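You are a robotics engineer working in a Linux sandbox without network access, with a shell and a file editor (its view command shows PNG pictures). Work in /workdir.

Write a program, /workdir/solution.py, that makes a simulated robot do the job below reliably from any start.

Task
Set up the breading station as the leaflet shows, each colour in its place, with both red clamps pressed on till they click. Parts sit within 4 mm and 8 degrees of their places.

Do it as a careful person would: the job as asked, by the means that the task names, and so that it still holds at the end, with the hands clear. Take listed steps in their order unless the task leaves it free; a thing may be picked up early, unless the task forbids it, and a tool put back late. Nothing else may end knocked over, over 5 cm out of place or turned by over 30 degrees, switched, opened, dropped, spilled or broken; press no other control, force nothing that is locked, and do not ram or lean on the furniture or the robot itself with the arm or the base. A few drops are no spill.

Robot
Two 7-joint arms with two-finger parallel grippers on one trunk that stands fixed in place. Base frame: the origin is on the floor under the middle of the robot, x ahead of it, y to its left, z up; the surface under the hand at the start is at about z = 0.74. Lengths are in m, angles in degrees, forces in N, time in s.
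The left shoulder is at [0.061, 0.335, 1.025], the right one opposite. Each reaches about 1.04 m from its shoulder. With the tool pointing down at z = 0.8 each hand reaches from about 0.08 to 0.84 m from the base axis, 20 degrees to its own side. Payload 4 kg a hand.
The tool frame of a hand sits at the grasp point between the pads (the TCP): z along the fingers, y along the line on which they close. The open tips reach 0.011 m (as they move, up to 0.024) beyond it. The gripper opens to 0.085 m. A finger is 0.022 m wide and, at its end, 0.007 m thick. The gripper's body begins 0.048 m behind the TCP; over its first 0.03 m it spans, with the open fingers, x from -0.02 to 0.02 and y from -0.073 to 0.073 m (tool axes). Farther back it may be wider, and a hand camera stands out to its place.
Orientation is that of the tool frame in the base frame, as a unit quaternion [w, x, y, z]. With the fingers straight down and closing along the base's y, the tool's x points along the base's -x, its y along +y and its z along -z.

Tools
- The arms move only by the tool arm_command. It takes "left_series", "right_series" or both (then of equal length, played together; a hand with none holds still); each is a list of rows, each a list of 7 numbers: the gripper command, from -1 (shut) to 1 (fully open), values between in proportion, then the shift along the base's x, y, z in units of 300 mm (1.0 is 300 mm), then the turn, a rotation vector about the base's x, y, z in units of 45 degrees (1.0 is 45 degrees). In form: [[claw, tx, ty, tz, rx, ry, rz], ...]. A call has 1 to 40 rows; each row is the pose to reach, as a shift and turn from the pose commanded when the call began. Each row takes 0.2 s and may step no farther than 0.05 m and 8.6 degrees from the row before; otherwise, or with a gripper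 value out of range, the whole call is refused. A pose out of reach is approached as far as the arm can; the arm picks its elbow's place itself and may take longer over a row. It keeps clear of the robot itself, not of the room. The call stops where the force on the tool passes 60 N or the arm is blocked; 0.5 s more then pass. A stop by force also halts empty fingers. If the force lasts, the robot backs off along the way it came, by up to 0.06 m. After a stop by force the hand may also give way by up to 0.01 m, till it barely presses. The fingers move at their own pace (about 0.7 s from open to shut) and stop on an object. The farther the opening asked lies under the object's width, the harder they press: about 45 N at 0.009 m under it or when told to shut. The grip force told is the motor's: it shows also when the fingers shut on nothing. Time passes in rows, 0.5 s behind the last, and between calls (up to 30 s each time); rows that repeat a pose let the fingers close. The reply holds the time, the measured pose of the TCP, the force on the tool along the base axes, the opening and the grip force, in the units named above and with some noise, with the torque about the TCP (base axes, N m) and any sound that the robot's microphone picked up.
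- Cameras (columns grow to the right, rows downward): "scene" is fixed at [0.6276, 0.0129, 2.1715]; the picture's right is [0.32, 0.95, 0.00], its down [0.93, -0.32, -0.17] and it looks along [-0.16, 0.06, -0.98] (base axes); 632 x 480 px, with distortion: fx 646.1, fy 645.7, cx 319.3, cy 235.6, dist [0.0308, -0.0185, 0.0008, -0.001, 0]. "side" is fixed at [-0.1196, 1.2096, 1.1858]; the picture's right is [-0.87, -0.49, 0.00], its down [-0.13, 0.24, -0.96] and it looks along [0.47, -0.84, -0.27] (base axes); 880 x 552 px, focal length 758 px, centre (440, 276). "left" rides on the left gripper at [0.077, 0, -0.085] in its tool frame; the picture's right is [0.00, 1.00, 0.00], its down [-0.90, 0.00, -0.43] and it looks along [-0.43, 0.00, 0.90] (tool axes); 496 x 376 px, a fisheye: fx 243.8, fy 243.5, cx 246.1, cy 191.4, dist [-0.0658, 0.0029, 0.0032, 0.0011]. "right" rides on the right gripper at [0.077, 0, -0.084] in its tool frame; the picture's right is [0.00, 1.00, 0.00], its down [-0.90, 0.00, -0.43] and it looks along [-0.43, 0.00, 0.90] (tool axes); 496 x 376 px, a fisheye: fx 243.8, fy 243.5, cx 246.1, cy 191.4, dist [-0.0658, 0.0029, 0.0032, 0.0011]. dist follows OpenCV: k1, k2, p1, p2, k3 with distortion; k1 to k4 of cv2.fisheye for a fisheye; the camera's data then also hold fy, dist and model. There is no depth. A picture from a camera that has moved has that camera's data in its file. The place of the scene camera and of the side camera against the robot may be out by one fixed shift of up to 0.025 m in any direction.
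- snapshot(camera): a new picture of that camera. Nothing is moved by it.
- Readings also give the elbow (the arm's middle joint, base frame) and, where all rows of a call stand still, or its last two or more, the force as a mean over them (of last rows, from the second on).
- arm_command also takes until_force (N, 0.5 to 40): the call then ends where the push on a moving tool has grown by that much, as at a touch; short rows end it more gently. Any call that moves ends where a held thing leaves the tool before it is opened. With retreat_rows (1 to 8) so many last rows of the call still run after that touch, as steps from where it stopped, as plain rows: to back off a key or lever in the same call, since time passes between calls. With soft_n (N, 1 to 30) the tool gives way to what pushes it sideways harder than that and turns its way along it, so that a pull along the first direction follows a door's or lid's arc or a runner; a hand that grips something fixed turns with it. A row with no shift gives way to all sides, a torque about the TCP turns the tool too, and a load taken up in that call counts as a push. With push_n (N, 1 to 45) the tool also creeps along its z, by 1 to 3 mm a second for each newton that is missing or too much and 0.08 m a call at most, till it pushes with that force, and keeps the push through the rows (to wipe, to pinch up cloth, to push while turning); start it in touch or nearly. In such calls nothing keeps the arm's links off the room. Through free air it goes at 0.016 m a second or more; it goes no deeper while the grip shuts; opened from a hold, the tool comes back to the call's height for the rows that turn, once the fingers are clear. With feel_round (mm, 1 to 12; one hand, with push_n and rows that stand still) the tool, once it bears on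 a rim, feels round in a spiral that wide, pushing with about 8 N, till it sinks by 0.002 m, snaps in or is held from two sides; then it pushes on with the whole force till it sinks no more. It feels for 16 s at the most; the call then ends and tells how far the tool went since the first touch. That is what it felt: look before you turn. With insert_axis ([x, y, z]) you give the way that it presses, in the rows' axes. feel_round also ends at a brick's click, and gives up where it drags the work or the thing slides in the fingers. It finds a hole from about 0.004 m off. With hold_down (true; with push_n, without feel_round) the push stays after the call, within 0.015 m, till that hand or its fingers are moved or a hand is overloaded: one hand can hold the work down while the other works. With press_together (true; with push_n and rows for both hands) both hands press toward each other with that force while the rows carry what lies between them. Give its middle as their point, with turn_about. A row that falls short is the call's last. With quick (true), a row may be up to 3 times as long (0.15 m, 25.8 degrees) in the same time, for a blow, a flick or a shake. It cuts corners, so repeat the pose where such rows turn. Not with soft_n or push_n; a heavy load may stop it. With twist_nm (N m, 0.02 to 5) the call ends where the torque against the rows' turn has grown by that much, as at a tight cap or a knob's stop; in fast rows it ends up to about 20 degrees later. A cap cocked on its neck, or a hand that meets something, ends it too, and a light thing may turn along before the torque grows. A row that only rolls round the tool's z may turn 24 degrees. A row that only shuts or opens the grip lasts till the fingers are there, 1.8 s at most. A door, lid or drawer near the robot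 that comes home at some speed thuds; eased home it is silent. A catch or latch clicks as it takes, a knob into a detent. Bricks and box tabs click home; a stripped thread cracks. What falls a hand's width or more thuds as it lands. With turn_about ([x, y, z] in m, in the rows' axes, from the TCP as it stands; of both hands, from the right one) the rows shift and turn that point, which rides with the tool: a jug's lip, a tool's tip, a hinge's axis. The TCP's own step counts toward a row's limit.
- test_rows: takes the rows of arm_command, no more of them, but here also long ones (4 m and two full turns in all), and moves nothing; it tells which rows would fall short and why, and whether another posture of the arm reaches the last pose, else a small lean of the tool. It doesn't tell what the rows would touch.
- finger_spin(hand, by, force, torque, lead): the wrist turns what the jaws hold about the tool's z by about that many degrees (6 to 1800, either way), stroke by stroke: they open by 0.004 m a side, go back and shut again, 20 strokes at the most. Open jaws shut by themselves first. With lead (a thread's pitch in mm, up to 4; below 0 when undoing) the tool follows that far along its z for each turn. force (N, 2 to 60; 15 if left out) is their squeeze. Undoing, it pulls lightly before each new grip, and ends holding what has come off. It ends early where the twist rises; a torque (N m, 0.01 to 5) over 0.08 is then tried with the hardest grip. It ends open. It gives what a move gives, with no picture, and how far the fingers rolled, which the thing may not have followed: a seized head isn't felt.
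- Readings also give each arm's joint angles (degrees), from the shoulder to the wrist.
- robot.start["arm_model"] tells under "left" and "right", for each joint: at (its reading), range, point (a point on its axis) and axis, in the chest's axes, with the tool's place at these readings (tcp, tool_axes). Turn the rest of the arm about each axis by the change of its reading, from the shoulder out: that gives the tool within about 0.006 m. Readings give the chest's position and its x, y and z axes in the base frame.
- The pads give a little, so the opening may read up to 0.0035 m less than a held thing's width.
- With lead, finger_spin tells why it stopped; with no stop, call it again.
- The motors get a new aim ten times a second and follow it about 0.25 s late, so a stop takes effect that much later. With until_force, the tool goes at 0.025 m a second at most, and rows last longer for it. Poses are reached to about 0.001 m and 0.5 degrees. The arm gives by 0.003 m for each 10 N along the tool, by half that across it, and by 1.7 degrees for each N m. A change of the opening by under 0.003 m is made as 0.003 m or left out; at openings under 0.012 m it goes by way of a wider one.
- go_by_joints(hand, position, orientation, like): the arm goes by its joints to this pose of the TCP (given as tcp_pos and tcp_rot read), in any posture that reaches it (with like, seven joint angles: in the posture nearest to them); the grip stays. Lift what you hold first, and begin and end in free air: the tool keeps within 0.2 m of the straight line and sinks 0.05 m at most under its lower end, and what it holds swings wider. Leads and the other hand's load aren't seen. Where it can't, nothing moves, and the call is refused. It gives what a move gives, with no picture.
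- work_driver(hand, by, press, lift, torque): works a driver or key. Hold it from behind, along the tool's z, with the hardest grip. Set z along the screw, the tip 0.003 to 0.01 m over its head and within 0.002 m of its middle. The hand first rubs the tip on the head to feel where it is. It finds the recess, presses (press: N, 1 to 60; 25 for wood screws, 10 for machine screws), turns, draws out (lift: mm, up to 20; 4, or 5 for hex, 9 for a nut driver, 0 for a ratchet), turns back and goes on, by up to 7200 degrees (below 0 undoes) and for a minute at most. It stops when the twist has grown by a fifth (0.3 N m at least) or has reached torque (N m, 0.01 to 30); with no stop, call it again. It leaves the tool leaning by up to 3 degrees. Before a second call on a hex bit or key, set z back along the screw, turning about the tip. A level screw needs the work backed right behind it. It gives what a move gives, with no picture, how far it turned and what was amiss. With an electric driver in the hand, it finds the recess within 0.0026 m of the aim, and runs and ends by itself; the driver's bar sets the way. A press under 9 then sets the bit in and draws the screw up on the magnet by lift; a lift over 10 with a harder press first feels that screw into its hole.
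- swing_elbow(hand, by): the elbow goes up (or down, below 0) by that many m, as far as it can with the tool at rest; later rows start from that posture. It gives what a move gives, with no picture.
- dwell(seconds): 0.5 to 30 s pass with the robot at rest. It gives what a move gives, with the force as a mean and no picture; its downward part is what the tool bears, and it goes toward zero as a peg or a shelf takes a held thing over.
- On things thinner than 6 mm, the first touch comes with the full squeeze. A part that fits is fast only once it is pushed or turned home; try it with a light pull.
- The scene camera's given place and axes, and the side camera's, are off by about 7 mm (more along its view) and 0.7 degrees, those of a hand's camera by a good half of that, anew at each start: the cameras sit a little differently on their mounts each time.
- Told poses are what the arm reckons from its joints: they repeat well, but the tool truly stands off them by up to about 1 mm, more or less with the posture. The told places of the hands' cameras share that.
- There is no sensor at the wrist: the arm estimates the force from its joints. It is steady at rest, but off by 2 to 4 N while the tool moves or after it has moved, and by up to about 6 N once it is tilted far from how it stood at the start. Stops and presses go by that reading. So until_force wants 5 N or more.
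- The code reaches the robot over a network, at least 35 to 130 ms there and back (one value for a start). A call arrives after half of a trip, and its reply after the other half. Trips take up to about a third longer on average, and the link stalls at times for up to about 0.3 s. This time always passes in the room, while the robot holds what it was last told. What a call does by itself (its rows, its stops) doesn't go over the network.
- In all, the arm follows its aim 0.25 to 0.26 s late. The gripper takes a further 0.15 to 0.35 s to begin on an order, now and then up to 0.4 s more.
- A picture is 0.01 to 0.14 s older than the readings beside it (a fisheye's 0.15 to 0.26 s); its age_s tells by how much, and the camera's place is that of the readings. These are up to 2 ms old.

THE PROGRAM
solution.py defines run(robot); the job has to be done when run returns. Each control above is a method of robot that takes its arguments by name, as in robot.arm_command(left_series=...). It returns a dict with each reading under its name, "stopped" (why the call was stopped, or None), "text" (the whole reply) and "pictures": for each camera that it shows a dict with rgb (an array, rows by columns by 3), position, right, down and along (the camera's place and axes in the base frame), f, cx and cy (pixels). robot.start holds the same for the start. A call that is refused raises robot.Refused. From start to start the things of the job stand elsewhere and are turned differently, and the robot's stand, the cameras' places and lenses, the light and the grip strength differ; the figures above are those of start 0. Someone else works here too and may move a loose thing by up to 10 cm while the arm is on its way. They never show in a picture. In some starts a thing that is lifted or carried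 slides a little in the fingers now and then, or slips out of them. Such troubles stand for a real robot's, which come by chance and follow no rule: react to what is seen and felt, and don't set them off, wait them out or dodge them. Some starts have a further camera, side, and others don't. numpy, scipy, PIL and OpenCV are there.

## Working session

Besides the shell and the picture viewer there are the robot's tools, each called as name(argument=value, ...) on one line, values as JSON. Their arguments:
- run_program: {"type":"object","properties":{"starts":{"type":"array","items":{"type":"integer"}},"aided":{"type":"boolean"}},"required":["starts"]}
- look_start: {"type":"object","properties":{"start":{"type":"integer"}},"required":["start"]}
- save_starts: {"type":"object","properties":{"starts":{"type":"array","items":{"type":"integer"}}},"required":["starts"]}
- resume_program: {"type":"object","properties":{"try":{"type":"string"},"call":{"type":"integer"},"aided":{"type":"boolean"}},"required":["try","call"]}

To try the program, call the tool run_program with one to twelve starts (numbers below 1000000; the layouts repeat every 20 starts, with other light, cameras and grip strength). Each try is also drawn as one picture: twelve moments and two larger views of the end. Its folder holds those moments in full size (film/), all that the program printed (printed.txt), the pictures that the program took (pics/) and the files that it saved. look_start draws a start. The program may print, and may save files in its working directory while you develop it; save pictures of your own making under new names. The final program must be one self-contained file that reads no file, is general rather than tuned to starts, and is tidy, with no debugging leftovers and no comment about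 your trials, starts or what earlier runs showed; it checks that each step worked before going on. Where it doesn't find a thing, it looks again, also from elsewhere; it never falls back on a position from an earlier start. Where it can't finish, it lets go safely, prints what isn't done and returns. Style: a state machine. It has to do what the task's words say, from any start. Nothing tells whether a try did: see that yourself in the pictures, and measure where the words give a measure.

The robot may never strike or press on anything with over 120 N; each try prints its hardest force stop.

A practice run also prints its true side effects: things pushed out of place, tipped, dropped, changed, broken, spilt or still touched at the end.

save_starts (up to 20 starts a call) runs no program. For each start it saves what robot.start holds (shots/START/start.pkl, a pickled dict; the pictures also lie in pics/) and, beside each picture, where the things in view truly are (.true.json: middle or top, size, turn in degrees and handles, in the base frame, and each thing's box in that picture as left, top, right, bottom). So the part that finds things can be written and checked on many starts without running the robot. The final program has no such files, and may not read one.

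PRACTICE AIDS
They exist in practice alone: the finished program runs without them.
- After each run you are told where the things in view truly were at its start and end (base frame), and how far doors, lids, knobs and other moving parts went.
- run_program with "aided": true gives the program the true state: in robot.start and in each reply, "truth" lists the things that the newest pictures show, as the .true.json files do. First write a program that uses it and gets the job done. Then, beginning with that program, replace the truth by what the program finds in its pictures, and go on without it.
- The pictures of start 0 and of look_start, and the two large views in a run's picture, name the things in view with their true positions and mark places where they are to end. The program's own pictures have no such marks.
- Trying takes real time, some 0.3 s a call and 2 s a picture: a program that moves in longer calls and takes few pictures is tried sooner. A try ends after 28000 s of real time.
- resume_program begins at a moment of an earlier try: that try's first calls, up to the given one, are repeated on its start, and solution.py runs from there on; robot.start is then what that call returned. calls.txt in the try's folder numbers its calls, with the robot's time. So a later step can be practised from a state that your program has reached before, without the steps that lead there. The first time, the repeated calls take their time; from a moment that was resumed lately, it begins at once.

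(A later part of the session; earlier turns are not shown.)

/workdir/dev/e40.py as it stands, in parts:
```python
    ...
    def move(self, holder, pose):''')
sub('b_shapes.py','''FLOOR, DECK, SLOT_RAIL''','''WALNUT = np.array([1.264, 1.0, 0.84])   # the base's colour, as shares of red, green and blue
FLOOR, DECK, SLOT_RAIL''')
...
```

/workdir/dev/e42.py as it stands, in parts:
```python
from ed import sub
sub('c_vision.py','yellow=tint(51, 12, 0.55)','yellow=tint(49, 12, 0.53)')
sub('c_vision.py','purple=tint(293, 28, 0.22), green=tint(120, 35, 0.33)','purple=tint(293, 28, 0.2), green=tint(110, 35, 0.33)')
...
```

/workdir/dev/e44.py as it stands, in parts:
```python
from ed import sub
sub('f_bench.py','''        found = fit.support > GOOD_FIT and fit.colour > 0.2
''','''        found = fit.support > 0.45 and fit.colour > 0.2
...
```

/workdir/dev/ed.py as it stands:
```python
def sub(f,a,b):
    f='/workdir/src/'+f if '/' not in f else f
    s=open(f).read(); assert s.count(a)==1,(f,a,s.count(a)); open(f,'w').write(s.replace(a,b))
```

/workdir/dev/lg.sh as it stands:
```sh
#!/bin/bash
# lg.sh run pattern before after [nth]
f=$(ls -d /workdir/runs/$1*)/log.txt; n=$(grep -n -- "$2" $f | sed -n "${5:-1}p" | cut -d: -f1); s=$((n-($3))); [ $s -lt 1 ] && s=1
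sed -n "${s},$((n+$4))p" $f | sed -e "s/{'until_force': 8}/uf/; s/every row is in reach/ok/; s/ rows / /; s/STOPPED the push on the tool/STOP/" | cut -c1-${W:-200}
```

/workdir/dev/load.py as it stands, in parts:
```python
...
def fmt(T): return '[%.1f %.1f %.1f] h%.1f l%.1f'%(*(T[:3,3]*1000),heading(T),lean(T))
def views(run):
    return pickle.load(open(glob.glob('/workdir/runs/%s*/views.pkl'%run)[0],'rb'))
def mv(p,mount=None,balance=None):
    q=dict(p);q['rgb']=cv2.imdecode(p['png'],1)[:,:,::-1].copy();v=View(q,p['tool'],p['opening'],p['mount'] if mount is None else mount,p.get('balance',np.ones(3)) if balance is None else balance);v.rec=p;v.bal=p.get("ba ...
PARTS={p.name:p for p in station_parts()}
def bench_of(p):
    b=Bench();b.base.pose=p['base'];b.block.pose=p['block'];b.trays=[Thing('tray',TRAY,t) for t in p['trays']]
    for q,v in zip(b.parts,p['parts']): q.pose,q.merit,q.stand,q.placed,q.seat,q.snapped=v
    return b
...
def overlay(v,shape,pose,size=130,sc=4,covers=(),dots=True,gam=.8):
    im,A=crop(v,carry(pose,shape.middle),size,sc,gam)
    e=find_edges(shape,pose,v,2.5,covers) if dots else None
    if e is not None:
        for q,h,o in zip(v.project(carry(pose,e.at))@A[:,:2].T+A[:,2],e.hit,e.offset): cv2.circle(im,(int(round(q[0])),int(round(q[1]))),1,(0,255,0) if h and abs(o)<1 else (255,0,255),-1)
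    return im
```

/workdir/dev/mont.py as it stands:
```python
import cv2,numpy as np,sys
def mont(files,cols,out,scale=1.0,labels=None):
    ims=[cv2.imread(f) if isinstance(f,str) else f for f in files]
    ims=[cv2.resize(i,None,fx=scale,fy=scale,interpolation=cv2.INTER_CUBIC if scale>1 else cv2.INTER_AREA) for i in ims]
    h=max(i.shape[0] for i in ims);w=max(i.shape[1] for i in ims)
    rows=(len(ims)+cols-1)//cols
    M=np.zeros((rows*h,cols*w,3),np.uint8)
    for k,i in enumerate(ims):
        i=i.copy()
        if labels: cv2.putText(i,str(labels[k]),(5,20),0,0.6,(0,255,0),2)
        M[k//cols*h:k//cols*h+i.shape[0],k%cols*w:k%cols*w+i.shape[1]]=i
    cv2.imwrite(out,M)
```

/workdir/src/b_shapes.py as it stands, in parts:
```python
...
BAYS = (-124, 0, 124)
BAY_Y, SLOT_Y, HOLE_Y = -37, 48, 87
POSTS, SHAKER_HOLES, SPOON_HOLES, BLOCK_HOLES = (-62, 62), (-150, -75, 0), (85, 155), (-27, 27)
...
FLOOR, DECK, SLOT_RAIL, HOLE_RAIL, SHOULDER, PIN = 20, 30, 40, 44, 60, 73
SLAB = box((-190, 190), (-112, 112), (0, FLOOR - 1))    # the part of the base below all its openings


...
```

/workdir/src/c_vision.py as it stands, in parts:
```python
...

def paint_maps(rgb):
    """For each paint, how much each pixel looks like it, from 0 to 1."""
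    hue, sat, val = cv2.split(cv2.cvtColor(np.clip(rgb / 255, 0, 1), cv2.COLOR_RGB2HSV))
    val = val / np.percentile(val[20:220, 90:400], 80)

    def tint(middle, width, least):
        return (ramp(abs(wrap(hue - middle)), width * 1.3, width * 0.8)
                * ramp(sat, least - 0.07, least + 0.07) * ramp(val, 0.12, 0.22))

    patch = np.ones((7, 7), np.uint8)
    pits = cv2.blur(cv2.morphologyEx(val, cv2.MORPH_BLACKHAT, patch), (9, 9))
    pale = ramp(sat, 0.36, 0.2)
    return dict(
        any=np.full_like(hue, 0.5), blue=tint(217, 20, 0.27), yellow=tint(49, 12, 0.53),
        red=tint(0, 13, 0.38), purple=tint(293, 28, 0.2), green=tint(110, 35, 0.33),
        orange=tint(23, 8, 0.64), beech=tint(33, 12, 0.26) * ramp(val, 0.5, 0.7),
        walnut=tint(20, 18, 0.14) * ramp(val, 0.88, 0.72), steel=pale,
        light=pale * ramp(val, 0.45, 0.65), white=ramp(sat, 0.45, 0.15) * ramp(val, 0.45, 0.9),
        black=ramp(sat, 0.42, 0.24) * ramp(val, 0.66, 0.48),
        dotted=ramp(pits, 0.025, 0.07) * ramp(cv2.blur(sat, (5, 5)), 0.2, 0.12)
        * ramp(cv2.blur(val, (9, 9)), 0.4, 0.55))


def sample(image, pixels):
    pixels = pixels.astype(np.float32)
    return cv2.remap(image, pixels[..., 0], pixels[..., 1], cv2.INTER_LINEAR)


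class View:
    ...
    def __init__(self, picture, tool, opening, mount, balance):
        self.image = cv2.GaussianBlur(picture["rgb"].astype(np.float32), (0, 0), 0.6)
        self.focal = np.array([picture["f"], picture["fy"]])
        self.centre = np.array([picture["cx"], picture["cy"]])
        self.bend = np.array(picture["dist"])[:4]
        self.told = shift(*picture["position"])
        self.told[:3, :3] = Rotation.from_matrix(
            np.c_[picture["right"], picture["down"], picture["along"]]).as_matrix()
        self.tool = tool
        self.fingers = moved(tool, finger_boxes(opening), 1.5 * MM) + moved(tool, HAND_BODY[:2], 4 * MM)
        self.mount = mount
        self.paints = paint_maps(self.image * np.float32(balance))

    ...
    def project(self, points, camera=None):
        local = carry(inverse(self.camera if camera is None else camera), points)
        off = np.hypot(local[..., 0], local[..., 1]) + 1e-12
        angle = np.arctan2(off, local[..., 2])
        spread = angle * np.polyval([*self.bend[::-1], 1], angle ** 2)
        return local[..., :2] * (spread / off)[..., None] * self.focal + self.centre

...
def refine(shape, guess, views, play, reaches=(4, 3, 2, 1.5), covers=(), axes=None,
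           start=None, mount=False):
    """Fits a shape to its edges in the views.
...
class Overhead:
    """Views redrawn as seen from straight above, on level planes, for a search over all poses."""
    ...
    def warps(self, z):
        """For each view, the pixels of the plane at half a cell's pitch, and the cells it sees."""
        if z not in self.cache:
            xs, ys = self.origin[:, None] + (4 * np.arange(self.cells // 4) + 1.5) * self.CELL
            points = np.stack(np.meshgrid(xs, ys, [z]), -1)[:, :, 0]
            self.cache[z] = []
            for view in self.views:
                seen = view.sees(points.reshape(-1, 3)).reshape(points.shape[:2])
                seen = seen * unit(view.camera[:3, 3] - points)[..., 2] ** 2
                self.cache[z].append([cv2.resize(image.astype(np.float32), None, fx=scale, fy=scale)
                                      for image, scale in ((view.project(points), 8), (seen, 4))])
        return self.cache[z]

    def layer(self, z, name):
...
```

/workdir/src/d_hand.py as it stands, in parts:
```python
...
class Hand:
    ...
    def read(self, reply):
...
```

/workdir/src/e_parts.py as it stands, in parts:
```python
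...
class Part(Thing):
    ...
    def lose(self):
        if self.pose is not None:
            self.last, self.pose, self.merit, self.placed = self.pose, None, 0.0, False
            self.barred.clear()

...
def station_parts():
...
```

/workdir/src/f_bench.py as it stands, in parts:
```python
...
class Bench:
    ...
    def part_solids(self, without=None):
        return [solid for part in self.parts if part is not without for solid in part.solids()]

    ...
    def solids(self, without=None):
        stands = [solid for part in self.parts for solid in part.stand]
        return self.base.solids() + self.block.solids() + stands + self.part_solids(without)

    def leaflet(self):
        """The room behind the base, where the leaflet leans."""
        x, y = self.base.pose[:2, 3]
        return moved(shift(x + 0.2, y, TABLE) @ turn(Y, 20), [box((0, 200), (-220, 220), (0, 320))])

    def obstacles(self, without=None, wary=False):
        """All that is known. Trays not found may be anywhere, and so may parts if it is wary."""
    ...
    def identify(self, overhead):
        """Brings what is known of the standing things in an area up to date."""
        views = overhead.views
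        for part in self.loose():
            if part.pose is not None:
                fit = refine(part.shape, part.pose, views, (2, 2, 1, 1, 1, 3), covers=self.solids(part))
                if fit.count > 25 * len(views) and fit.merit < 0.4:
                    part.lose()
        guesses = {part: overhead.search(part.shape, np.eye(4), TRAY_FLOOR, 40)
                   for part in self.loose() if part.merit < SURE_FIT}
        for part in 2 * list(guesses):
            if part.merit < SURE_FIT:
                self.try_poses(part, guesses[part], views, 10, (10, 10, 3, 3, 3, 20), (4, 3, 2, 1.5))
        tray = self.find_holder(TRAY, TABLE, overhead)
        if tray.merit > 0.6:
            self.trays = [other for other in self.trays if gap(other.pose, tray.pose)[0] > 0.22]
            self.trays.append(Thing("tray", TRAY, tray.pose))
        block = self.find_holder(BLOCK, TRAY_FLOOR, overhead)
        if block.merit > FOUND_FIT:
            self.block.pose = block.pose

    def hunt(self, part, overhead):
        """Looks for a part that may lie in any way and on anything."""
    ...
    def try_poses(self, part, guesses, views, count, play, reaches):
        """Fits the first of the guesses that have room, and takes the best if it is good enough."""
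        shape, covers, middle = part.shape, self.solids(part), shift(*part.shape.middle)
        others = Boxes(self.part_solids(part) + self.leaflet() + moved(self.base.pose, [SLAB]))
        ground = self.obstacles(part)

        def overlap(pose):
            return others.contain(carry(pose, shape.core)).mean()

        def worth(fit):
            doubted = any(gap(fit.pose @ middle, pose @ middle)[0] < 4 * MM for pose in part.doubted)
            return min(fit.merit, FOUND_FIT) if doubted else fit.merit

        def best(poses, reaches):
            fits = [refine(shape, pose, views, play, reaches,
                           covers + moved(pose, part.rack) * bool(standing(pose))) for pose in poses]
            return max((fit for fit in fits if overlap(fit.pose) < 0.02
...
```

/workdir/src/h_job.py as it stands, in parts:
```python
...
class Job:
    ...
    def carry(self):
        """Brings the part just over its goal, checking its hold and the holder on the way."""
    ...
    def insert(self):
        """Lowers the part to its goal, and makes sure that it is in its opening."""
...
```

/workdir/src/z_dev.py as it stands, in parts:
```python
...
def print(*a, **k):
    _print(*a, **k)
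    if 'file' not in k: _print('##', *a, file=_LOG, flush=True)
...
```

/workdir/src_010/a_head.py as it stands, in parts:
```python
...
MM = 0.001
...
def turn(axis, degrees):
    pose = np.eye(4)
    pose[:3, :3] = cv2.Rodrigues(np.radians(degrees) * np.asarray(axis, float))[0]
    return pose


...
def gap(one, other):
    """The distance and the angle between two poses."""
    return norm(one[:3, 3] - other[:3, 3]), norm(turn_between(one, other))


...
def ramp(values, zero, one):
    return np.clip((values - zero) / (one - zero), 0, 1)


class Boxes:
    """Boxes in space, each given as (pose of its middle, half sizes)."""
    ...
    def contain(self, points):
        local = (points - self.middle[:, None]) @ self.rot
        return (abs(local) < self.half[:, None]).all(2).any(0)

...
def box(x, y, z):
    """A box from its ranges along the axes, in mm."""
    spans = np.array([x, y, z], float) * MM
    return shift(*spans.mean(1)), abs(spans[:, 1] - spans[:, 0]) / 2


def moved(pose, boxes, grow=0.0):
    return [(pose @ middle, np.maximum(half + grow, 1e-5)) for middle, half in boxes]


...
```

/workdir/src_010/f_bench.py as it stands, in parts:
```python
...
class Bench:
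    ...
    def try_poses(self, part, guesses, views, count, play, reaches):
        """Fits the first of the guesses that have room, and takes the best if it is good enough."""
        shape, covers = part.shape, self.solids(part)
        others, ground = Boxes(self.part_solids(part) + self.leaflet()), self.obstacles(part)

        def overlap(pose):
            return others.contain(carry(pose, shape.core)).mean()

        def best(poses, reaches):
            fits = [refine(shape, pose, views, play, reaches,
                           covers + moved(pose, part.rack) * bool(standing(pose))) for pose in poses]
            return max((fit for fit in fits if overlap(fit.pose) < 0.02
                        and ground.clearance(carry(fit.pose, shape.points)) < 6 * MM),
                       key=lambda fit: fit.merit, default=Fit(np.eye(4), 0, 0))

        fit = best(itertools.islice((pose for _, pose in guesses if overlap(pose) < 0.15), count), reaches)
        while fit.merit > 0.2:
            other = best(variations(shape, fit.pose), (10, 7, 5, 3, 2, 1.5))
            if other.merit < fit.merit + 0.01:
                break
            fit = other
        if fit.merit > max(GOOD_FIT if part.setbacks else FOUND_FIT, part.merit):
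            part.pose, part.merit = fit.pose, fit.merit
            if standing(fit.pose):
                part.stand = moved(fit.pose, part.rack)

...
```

View /workdir/view/a.png

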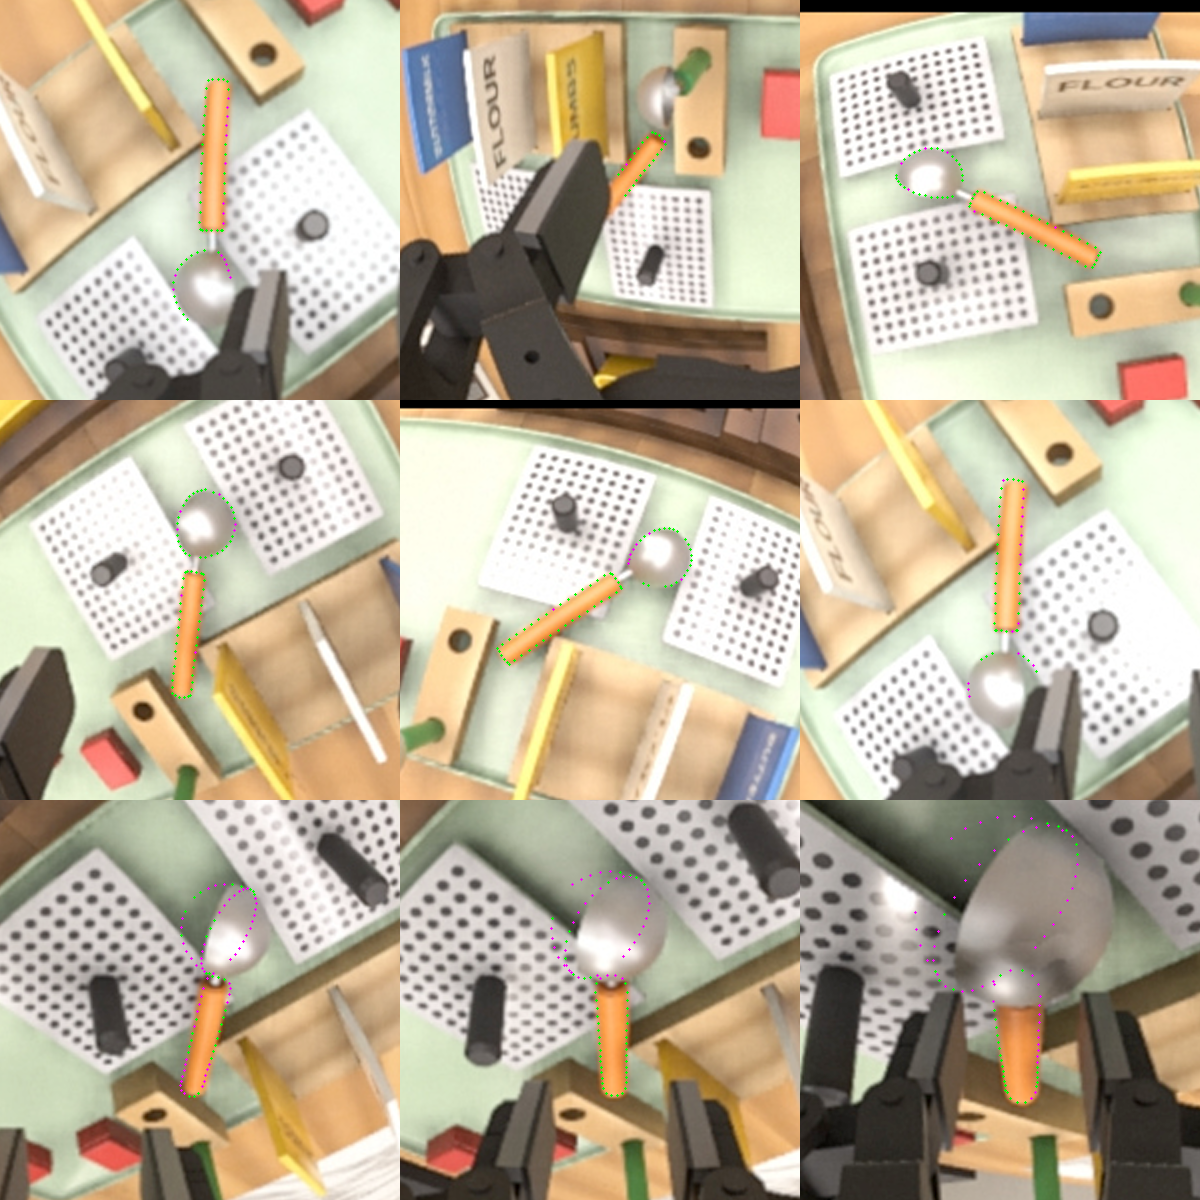

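```bash
cd /workdir; export OMP_NUM_THREADS=1 OPENBLAS_NUM_THREADS=1; cat > dev/t50.py <<'E'
import sys; sys.path.insert(0,'/workdir/dev')
exec(open('/workdir/dev/load.py').read())
V=views('012_start413')
S=PARTS['orange spoon'].shape
ims=[]
b=bench_of(V[155]); p=b.parts[-1]
for i in (151,152,153,154):
    v=mv(V[i]); ims.append(overlay(v,S,p.pose,size=150,sc=2.5 and 2,covers=b.solids(p)))
b=bench_of(V[95]); p=b.parts[-1]
for i in (87,88,89,90):
    v=mv(V[i]); ims.append(overlay(v,S,p.pose,size=150,sc=2,covers=b.solids(p)))
mont(ims,4,'/workdir/view/a.png')
pose=V[78]['parts'][-1][0]
for i in (78,79,80,81,82,107,140,141,142):
    v=mv(V[i]); uv=v.project(carry(pose,np.array([[0,0,z*MM] for z in (30,45,60)])))
    raw=sample(v.image,uv[None])[0].mean(0); c=raw*v.bal
    print(i,V[i]['hand'],raw.round(),v.bal.round(2),cv2.cvtColor(np.float32(np.clip(c/255,0,1))[None,None],cv2.COLOR_RGB2HSV)[0,0].round(2))
E
python dev/t50.py; ls dev | tr '\n' ' '
```

```text
78 left [255. 184. 115.] [0.98 1.   1.  ] [30.8   0.53  0.98]
79 right [222. 141.  73.] [0.95 1.   1.01] [28.97  0.65  0.83]
80 right [255. 176. 102.] [0.95 1.   1.01] [31.27  0.57  0.95]
81 right [254. 166.  90.] [0.95 1.   1.01] [29.91  0.63  0.95]
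82 right [254. 191. 115.] [0.95 1.   1.01] [35.35  0.52  0.95]
107 left [254. 198. 125.] [0.98 1.   1.  ] [35.51  0.5   0.97]
140 right [253. 156.  79.] [0.95 1.   1.01] [28.31  0.67  0.94]
141 right [254. 158.  80.] [0.95 1.   1.01] [28.71  0.67  0.95]
142 right [232. 135.  67.] [0.95 1.   1.01] [26.34  0.69  0.87]
ba.py cam0.py col.py corr0.pkl corr1.pkl dims.py e40.py e41.py e42.py e43.py e44.py e45.py ed.py g.py joints.npy lg.sh lib0.py load.py m2.py m3.py mbase.py meas.py mont.py o1.txt o2.txt ortho.py plot.py state200.pkl state202.pkl state203.pkl state204.pkl state205.pkl state206.pkl state207.pkl state213.pkl state214.pkl state218.pkl state219.pkl state301.pkl state302.pkl state304.pkl state305.pkl state306.pkl state313.pkl state314.pkl state317.pkl t1.py t10.py t11.py t12.py t13.py t14.py t15.py t16.py t17.py t18.py t2.py t20.py t21.py t22.py t23.py t24.py t25.py t26.py t27.py t28.py t29.py t3.py t30.py t31.py t32.py t33.py t4.py t40.py t41.py t42.py t43.py t44.py t45.py t46.py t47.py t48.py t49.py t5.py t50.py t6.py t6b.py t7.py t8.py t9.py tab.py x1.py x2.py x_twist.py # Notes (dev)
```

View /workdir/view/a.png

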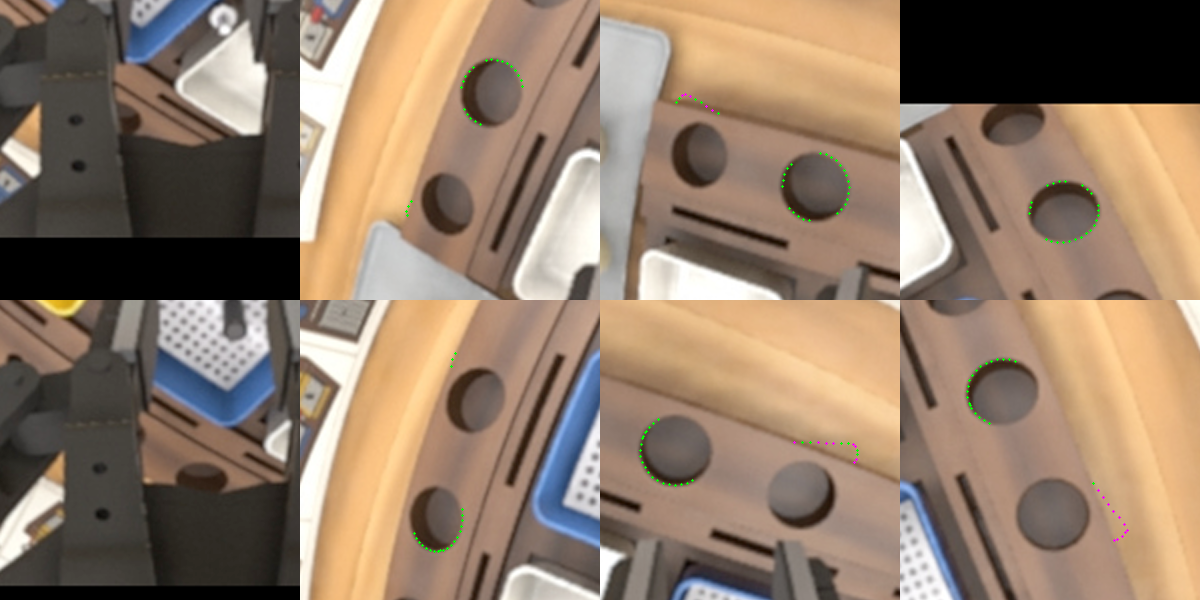

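```bash
cd /workdir; rm -rf src_012; cp -r src src_012; export OMP_NUM_THREADS=1 OPENBLAS_NUM_THREADS=1; cat > dev/e50.py <<'E'
from ed import sub
sub('c_vision.py','''def paint_maps(rgb):
    """For each paint, how much each pixel looks like it, from 0 to 1."""
    hue, sat, val = cv2.split(cv2.cvtColor(np.clip(rgb / 255, 0, 1), cv2.COLOR_RGB2HSV))
''','''def paint_maps(rgb, balance):
    """For each paint, how much each pixel looks like it, from 0 to 1."""
    glare = ramp(rgb[..., 0], 243, 251)     # where the red is cut off, orange looks pale
    rgb = np.clip(rgb * np.float32(balance) / 255, 0, 1)
    hue, sat, val = cv2.split(cv2.cvtColor(rgb, cv2.COLOR_RGB2HSV))
''')
sub('c_vision.py','''        orange=tint(23, 8, 0.64), beech=tint(33, 12, 0.26) * ramp(val, 0.5, 0.7),
''','''        orange=np.maximum(tint(23, 8, 0.64), 0.8 * glare * tint(31, 11, 0.44)),
        beech=tint(33, 12, 0.26) * ramp(val, 0.5, 0.7),
''')
sub('c_vision.py','paint_maps(self.image * np.float32(balance))','paint_maps(self.image, balance)')
sub('c_vision.py','''                self.cache[z].append([cv2.resize(image.astype(np.float32), None, fx=scale, fy=scale)
                                      for image, scale in ((view.project(points), 8), (seen, 4))])
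        return self.cache[z]
''','''                self.cache[z].append((np.float32(view.project(points)), np.float32(seen)))
        return [(cv2.resize(pixels, None, fx=8, fy=8), cv2.resize(seen, None, fx=4, fy=4))
                for pixels, seen in self.cache[z]]
''')
sub('b_shapes.py','''SLAB = box((-190, 190), (-112, 112), (0, FLOOR - 1))    # the part of the base below all its openings
''','''OPENINGS = [box((x - wide, x + wide), (y - deep, y + deep), (FLOOR - 1, PIN))
            for xs, y, wide, deep in ((BAYS, BAY_Y, 52, 65), (BAYS, SLOT_Y, 44, 6),
                                      (SHAKER_HOLES, HOLE_Y, 22, 22), (SPOON_HOLES, HOLE_Y, 9, 9),
                                      (POSTS, BAY_Y, 9, 9))
            for x in xs]
''')
sub('f_bench.py','''        others = Boxes(self.part_solids(part) + self.leaflet() + moved(self.base.pose, [SLAB]))
        ground = self.obstacles(part)

        def overlap(pose):
            return others.contain(carry(pose, shape.core)).mean()
''','''        others, ground = Boxes(self.part_solids(part) + self.leaflet()), self.obstacles(part)
        base, openings = Boxes(self.base.solids()), Boxes(moved(self.base.pose, OPENINGS))

        def overlap(pose):
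            core = carry(pose, shape.core)
            return (others.contain(core) | base.contain(core) & ~openings.contain(core)).mean()
''')
sub('f_bench.py','''        if tray.merit > 0.6:
''','''        if tray.merit > 0.6 and gap(tray.pose, self.base.pose)[0] > 0.2:
''')
E
cd dev && python e50.py; cd ..; cat dev/t40.py dev/t41.py; free -m; nproc
```

```text
from load import *
import os
def survey(run):
    V=views(run);b=Bench();t=time.time()
    P={h:[p for p in V[:34] if p['hand']==h and p['state']=='survey'][-12:] for h in('left','right')}
    b.base.pose=P['right'][-1]['base'];G=[]
    for h,s in (('left',1),('right',-1)):
        m=P[h][-1]['mount'];g=b.colour_balance([mv(p,m) for p in P[h][:8]]);G.append(g[::2].round(2))
        o=Overhead([mv(p,m,g) for p in P[h][8:]],(.48,b.base.pose[1,3]+.35*s),.28);b.identify(o)
    print(run[-3:],'%.0fs'%(time.time()-t),*G,'missing',[p.name for p in b.parts if p.pose is None],'weak',[(p.name,round(p.merit,2)) for p in b.parts if 0<p.merit<.82],'trays',len(b.trays),'block',b.block.pose is not None,flush=True)
    pickle.dump(([(p.pose,p.merit,p.stand) for p in b.parts],b.base.pose,b.block.pose,[t.pose for t in b.trays]),open('state%s.pkl'%run[-3:],'wb'))
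    return b,o,V
if __name__=='__main__':
    for run in sys.argv[1:]: survey(os.path.basename(run))
from load import *
import os
def scanv(run,h):
    V=views(run);b=Bench()
    P={h:[p for p in V[:34] if p['hand']==h and p['state']=='survey'][-12:] for h in('left','right')}
    b.base.pose=P['right'][-1]['base'];m=P[h][-1]['mount'];g=b.colour_balance([mv(p,m) for p in P[h][:8]])
    return b,[mv(p,m,g) for p in P[h][8:]]
def state(run):
    P,base,block,trays=pickle.load(open('state%s.pkl'%run[-3:],'rb'));b=Bench();b.base.pose=base;b.block.pose=block;b.trays=[Thing('tray',TRAY,t) for t in trays]
    for p,(T,m,s) in zip(b.parts,P): p.pose,p.merit,p.stand=T,m,s
    return b
if __name__=='__main__':
  rows=[]
  for run,name in (('010_start304','blue pan'),('007_start205','blue pan'),('010_start301','blue pan'),('010_start313','black shaker')):
    _,vs=scanv(run,'left');b=state(run);part=next(p for p in b.parts if p.name==name)
    o=Overhead(vs,(.48,b.base.pose[1,3]+.35),.28)
    fits=[refine(part.shape,T,vs,(10,10,3,3,3,20),covers=b.solids(part)) for _,T in o.search(part.shape,np.eye(4),TRAY_FLOOR,10)]
    f=max(fits,key=lambda f:f.merit);print(run,name,fmt(f.pose),'sup %.2f n %d col %.2f'%(f.support,f.count,f.colour))
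    rows.append(np.hstack([overlay(v,part.shape,f.pose,170,2,b.solids(part),gam=1) for v in vs]))
  cv2.imwrite('../view/a.png',np.vstack(rows))
               total        used        free      shared  buff/cache   available
Mem:            3984         357        3512          13         344        3627
Swap:              0           0           0
1
```

```bash
cd /workdir/dev; export OMP_NUM_THREADS=1 OPENBLAS_NUM_THREADS=1; cat > t51.py <<'E'
from load import *
import resource
V=views('012_start413')
print('rss',resource.getrusage(0).ru_maxrss/1e3)
for i in (78,107):
    b=bench_of(V[i]);p=b.parts[-1];f=refine(p.shape,p.pose,[mv(V[i])],(3,3,2,3,3,5),covers=b.solids(p));print(i,fmt(f.pose),f.support,f.colour,f.merit)
for i in (79,151,87,143):
    b=bench_of(V[i]);p=b.parts[-1];p.lose();t=time.time();p.setbacks=1
    mid=b.base.pose[:2,3] if i in(151,87) else (.412,-.219)
    b.hunt(p,Overhead([mv(V[k]) for k in range(i,i+4)],mid,.28));print(i,None if p.pose is None else fmt(p.pose),p.merit,'%.0fs'%(time.time()-t),'rss',resource.getrusage(0).ru_maxrss/1e3,flush=True)
E
python t51.py
```

```text
rss 120.62
78 [411.8 -218.6 759.7] h-162.9 l90.3 0.865918537091975 0.7811093 0.865918537091975
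107 [411.6 -218.0 760.1] h161.7 l91.2 0.8841483609357743 0.67654026 0.8841483609357743
79 [412.1 -218.9 761.5] h145.0 l92.2 0.8399718219308759 4s rss 234.792
151 None 0.0 41s rss 266.844
87 None 0.0 38s rss 268.26
143 [411.8 -218.9 761.9] h-161.4 l91.8 0.8379185403243952 5s rss 268.26
```

```bash
cd /workdir/dev; export OMP_NUM_THREADS=1 OPENBLAS_NUM_THREADS=1; cat > t52.py <<'E'
from load import *
V=views('012_start413')
b=bench_of(V[78]);p=b.parts[-1];T=p.pose
def roll(T): return np.degrees(np.arctan2(T[2,0],T[2,1]))
for grp in ((79,80,81,82),(143,144,145,146),(78,),(140,),(140,141),(140,141,142)):
    vs=[mv(V[k]) for k in grp];out=[]
    for a in range(-60,61,15):
        f=refine(p.shape,T@turn(Z,a),vs,(3,3,2,3,3,3),covers=b.solids(p));out.append('%.0f:%.2f/%d'%(roll(f.pose),f.support,f.count))
    print(grp,*out)
E
python t52.py; grep -n "orange spoon" ../runs/012_start417/log.txt | grep "found\|plan\|##\|seat" | cut -c1-190
```

```text
(79, 80, 81, 82) -6:0.81/219 9:0.82/206 23:0.79/223 39:0.78/227 55:0.88/238 66:0.80/240 81:0.79/243 98:0.72/269 114:0.73/287
(143, 144, 145, 146) -5:0.78/248 9:0.78/228 25:0.75/249 47:0.79/263 55:0.84/267 68:0.77/270 82:0.75/270 100:0.68/328 117:0.66/338
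(78,) -6:0.97/42 10:0.85/54 25:0.93/54 39:0.92/58 54:0.85/61 72:0.91/62 86:0.78/73 98:0.78/71 113:0.76/67
(140,) -5:0.80/70 9:0.76/66 23:0.85/65 40:0.80/69 53:0.90/70 66:0.83/72 85:0.66/92 102:0.75/89 114:0.71/89
(140, 141) -6:0.76/137 12:0.79/134 25:0.78/134 39:0.80/134 53:0.88/135 70:0.68/157 88:0.66/180 100:0.65/181 114:0.69/178
(140, 141, 142) -6:0.71/203 9:0.72/199 26:0.73/190 40:0.74/193 53:0.83/198 68:0.65/217 83:0.63/231 100:0.61/266 113:0.62/266
104:   found orange spoon [560.9 -201.2 760.2] h81.3 l90.5 sup 0.89 n 281 col 0.43 merit 0.76
105:   found orange spoon [560.9 -201.2 760.9] h82.0 l91.0 sup 0.90 n 278 col 0.43 merit 0.76
106:   seat orange spoon False 157.5 mm 175.1 deg
358:   plan orange spoon [560.9 -201.2 760.9] h82.0 l91.0 right cost 14.32 grasp [-19.2 11.1 70.9] h150 l75 goal spoon block [535.4 -216.6 744.4] h-30.0 l0.0 detour 5.8
401:## orange spoon: set down to be taken anew
427:   found orange spoon [534.9 -217.1 745.0] h-31.3 l7.3 sup 0.87 n 203 col 0.99 merit 0.87
1018:   plan orange spoon [534.9 -217.1 745.0] h-31.3 l7.3 left cost 0.80 grasp [-2.5 9.8 114.0] h180 l20 goal base [632.2 -10.0 759.7] h-91.0 l0.0 detour 0.0
1058:## orange spoon: it did not go in
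1089:   seat orange spoon True 0.6 mm 0.6 deg
1207:   seat orange spoon True 0.7 mm 1.4 deg
```

```bash
cd /workdir; for s in 402 407 408 409 415 416 417; do echo "-- $s $(grep -c . runs/012_start$s/log.txt) $(grep -o ' t[0-9]* ' runs/012_start$s/log.txt | tail -1)"; grep "^##" runs/012_start$s/log.txt | cut -c4- | tr '\n' ';'; echo; done; W=170 dev/lg.sh 012_start407 "## black shaker" 8 70 | grep -v " view \|^   [0-9]* t[0-9]* . [0-9]*  ->"
```

```text
-- 402 974  t902 
The breading station is set up.;
-- 407 1197  t1216 
clamp: it did not go in;black shaker: not where it was;black shaker: it has moved;black shaker: it has moved;black shaker: not between the fingers;orange spoon: not properly in its place;The breading station is set up.;
-- 408 1019  t971 
clamp: it did not go in;clamp: it did not go in;The breading station is set up.;
-- 409 993  t888 
clamp: it did not go in;The breading station is set up.;
-- 415 1007  t940 
clamp: no way to take it;green spoon: it did not go in;The breading station is set up.;
-- 416 992  t912 
clamp: it did not go in;The breading station is set up.;
-- 417 1211  t1219 
white pan: it has slid in the fingers;white pan: it is not in the fingers;orange spoon: set down to be taken anew;grid: not where it was;grid: it is not in the fingers;clamp: it did not go in;orange spoon: it did not go in;green spoon: it did not go in;The breading station is set up.;
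   plan black shaker [627.3 318.3 744.3] h3.7 l0.5 left cost 0.24 grasp [0.0 -0.0 82.0] h180 l0 goal base [631.6 128.8 759.8] h1.8 l0.0 detour 0.0
== approach black shaker real 2257
   356 test_rows ok
      fit kept [628.4 318.2 744.1] h3.3 l0.4 sup 0.87 n 71 col 0.20 merit 0.50 sh [ 0.7 -0.2  0.1] tn [ 0.3 -0.2 -0.4] tries 2
   track black shaker False newest 0.88 n 71
## black shaker: not where it was
== search black shaker real 2280
   found black shaker [628.1 318.1 744.0] h9.9 l0.2 sup 0.86 n 237 col 0.77 merit 0.86
   found black shaker [628.1 318.1 744.0] h9.9 l0.2 sup 0.86 n 237 col 0.77 merit 0.86
   identify missing: [] trays ['[520.1 -279.3 740.1] h-0.1 l0.1', '[516.3 397.6 739.9] h178.1 l0.2'] block [485.5 -342.2 744.2] h90.1 l0.0
   found black shaker [628.1 318.1 744.0] h9.9 l0.2 sup 0.86 n 237 col 0.77 merit 0.86
   found black shaker [628.1 318.1 744.0] h9.9 l0.2 sup 0.86 n 237 col 0.77 merit 0.86
   found black shaker [628.1 318.1 744.0] h9.9 l0.2 sup 0.86 n 237 col 0.77 merit 0.86
   identify missing: [] trays ['[520.1 -279.3 740.1] h-0.1 l0.1', '[516.0 397.6 739.8] h178.1 l0.1'] block [485.5 -342.2 744.2] h90.1 l0.0
   identify missing: [] trays ['[520.1 -279.3 740.1] h-0.1 l0.1', '[516.0 397.6 739.8] h178.1 l0.1'] block [485.5 -342.2 744.2] h90.1 l0.0
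   identify missing: [] trays ['[516.0 397.6 739.8] h178.1 l0.1', '[519.8 -279.3 740.0] h-0.1 l0.1'] block [484.9 -342.2 744.2] h90.0 l0.0
   identify missing: [] trays ['[519.8 -279.3 740.0] h-0.1 l0.1', '[516.4 397.5 739.9] h178.2 l0.1'] block [484.9 -342.2 744.2] h90.0 l0.0
   404 swing_elbow left j[30, 31, 24, 89, 0, 64, -100] 
   identify missing: [] trays ['[519.8 -279.3 740.0] h-0.1 l0.1', '[517.0 398.3 739.9] h178.2 l0.1'] block [484.9 -342.2 744.2] h90.0 l0.0
   found black shaker [633.5 263.6 765.1] h179.0 l43.9 sup 0.75 n 110 col 0.83 merit 0.75
```

```bash
cd /workdir; W=170 dev/lg.sh 012_start407 "l43.9" 1 110 | grep -v "^   [0-9]* t[0-9]* . [0-9]*  ->\|identify" | head -70; W=170 dev/lg.sh 012_start407 "## black shaker" 6 0 | grep view
```

```text
   found black shaker [633.5 263.6 765.1] h179.0 l43.9 sup 0.75 n 110 col 0.83 merit 0.75
   416 view 152
   418 view 153
   420 view 154
   422 view 155
   found black shaker [628.2 318.6 744.1] h-0.7 l0.2 sup 0.93 n 231 col 0.87 merit 0.93
   found black shaker [628.2 318.6 744.1] h-0.7 l0.2 sup 0.93 n 231 col 0.87 merit 0.93
   found black shaker [628.2 318.6 744.1] h-0.7 l0.2 sup 0.93 n 231 col 0.87 merit 0.93
   found black shaker [607.2 362.4 758.4] h18.3 l37.5 sup 0.77 n 115 col 0.86 merit 0.77
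   seat black shaker False 210.7 mm 37.5 deg
== choose black shaker real 2614
   plan blue shaker [400.3 326.1 744.8] h4.8 l0.5 left cost 0.05 grasp [0.0 -0.0 82.0] h165 l0 goal base [629.2 203.7 759.8] h1.8 l0.0 detour 0.0
== approach blue shaker real 2615
   423 test_rows ok
   425 view 156
      fit kept [400.4 325.1 744.1] h4.6 l0.2 sup 0.83 n 71 col 0.98 merit 0.83 sh [ 0.2 -0.7  0.1] tn [ 0.1 -0.1 -0.2] tries 8
   track blue shaker True newest 0.83 n 71
   427 view 157
      fit kept [400.5 325.0 744.1] h5.0 l0.3 sup 0.84 n 139 col 0.99 merit 0.84 sh [-0.   0.   0.1] tn [ 0.1 -0.3  0.4] tries 8
   track blue shaker True newest 0.84 n 68
== grasp blue shaker real 2635
   429 t907 l 11 uf -> [0.4004, 0.3246, 0.8262] F[-1.7, 1.5, -0.2] w52.0 j[3, 25, 3, 124, -2, 30, 11]  
   430 view 158
      fit kept [400.4 324.9 744.0] h3.9 l0.4 sup 0.86 n 219 col 0.99 merit 0.86 sh [-0.2 -0.2 -0. ] tn [ 0.2 -0.3 -1.1] tries 8
   track blue shaker True newest 0.92 n 80
   431 t909 l 3 uf -> [0.3999, 0.3251, 0.8263] F[-0.4, 1.4, 0.9] w52.0 j[3, 25, 2, 125, -2, 30, 12]  
   434 view 159
      fit kept [400.0 324.2 773.7] h3.7 l0.4 sup 0.94 n 71 col 0.98 merit 0.94 sh [-0.1  0.2 -0.1] tn [ 0.1 -0.1  0. ] tries 1
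== carry blue shaker real 2654
   436 view 160
      fit kept [629.6 203.9 823.6] h1.7 l0.4 sup 0.95 n 71 col 0.98 merit 0.95 sh [0.2 0.3 0.1] tn [ 0.  -0.1  0. ] tries 1
      fit kept [546.9 50.3 740.1] h-88.2 l0.0 sup 1.00 n 119 col 0.92 merit 1.00 sh [-0.1 -0.7  0.1] tn [-0. -0. -0.] tries 1
   holder base True
   438 t921 l 5 uf -> [0.6285, 0.2045, 0.8728] F[0.3, 0.2, -0.7] w37.5 j[13, 45, 1, 71, -1, 64, 1]  
   439 view 161
      fit kept [628.2 203.5 790.6] h2.2 l0.2 sup 0.93 n 72 col 0.98 merit 0.93 sh [ 0.   0.4 -0.1] tn [ 0.  -0.1  0. ] tries 1
      fit kept [547.0 49.8 740.2] h-88.2 l0.0 sup 1.00 n 107 col 0.91 merit 1.00 sh [ 0.1 -0.5  0.2] tn [-0. -0. -0.] tries 1
   holder base True
== insert blue shaker real 2671
   440 t923 l 2 uf -> [0.6299, 0.2034, 0.869] F[-0.5, 1.2, -1.0] w37.5 j[13, 46, 1, 71, 0, 63, 1]  
   441 t926 l 13 uf -> [0.6294, 0.2034, 0.8425] F[0.5, 0.8, -0.9] w37.5 j[12, 47, 0, 73, -1, 59, 2]  
   442 view 162
      fit kept [629.7 201.9 760.2] h1.7 l0.5 sup 0.89 n 53 col 0.98 merit 0.89 sh [0.3 0.3 0.1] tn [-0.2 -0.2  0. ] tries 1
== release blue shaker real 2682
== inspect blue shaker real 2691
   446 view 163
   448 view 164
      fit kept [547.2 50.3 740.0] h-88.2 l0.0 sup 0.95 n 259 col 0.95 merit 0.95 sh [0.1 0.5 0. ] tn [-0. -0. -0.] tries 1
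   holder base True
      fit kept [629.6 202.5 759.9] h1.8 l0.4 sup 0.89 n 102 col 0.99 merit 0.89 sh [ 0.1 -0.5 -0.1] tn [ 0.4 -0.   0.1] tries 1
   seat blue shaker True 0.7 mm 0.4 deg
== choose blue shaker real 2696
   plan purple shaker [513.9 321.5 744.1] h5.8 l0.1 left cost 0.20 grasp [0.0 -0.0 82.0] h150 l0 goal base [634.1 53.0 760.0] h1.8 l0.0 detour 0.0
== approach purple shaker real 2699
   449 test_rows ok
   451 view 165
      fit kept [514.3 321.6 744.1] h5.7 l0.2 sup 0.93 n 72 col 0.97 merit 0.93 sh [0.2 0.  0.1] tn [ 0.1 -0.2 -0.1] tries 1
   track purple shaker True newest 0.93 n 72
   453 view 166
      fit kept [514.4 321.4 744.2] h5.2 l0.3 sup 0.92 n 141 col 0.98 merit 0.92 sh [ 0.  -0.2  0.2] tn [ 0.  -0.3 -0.5] tries 1
   track purple shaker True newest 0.92 n 69
== grasp purple shaker real 2712
   455 t947 l 11 uf -> [0.5147, 0.3216, 0.8259] F[-0.1, 0.0, -0.7] w51.5 j[0, 35, -2, 103, 2, 42, 23]  
   456 view 167
      fit kept [514.2 321.2 744.4] h3.5 l0.2 sup 0.92 n 219 col 0.98 merit 0.92 sh [-0.1 -0.2  0.4] tn [ 0.  -0.2 -1.6] tries 1
   track purple shaker True newest 0.96 n 78
   457 t949 l 3 uf -> [0.5136, 0.3206, 0.8263] F[-1.0, 1.8, -0.5] w51.5 j[0, 35, -2, 103, 2, 42, 24]  
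   460 view 168
      fit kept [513.5 320.9 774.6] h3.5 l0.5 sup 0.95 n 68 col 0.95 merit 0.95 sh [-0.2  1.2 -0. ] tn [ 0.3 -0.2 -0. ] tries 1
== carry purple shaker real 2730
   358 view 127
```

```bash
cd /workdir/dev; export OMP_NUM_THREADS=1 OPENBLAS_NUM_THREADS=1; cat > t53.py <<'E'
from load import *
V=views('012_start407')
k=[p.name for p in station_parts()].index('black shaker')
ims=[]
for rng,src in (((127,128,129,130),127),((148,149,150,151),152),((152,153,154,155),156)):
    b=bench_of(V[src]);p=b.parts[k]
    for i in rng: ims.append(overlay(mv(V[i]),p.shape,p.pose,size=150,sc=2,covers=b.solids(p),gam=1))
mont(ims,4,'/workdir/view/a.png')
E
python t53.py
```

```text
(no output)
```

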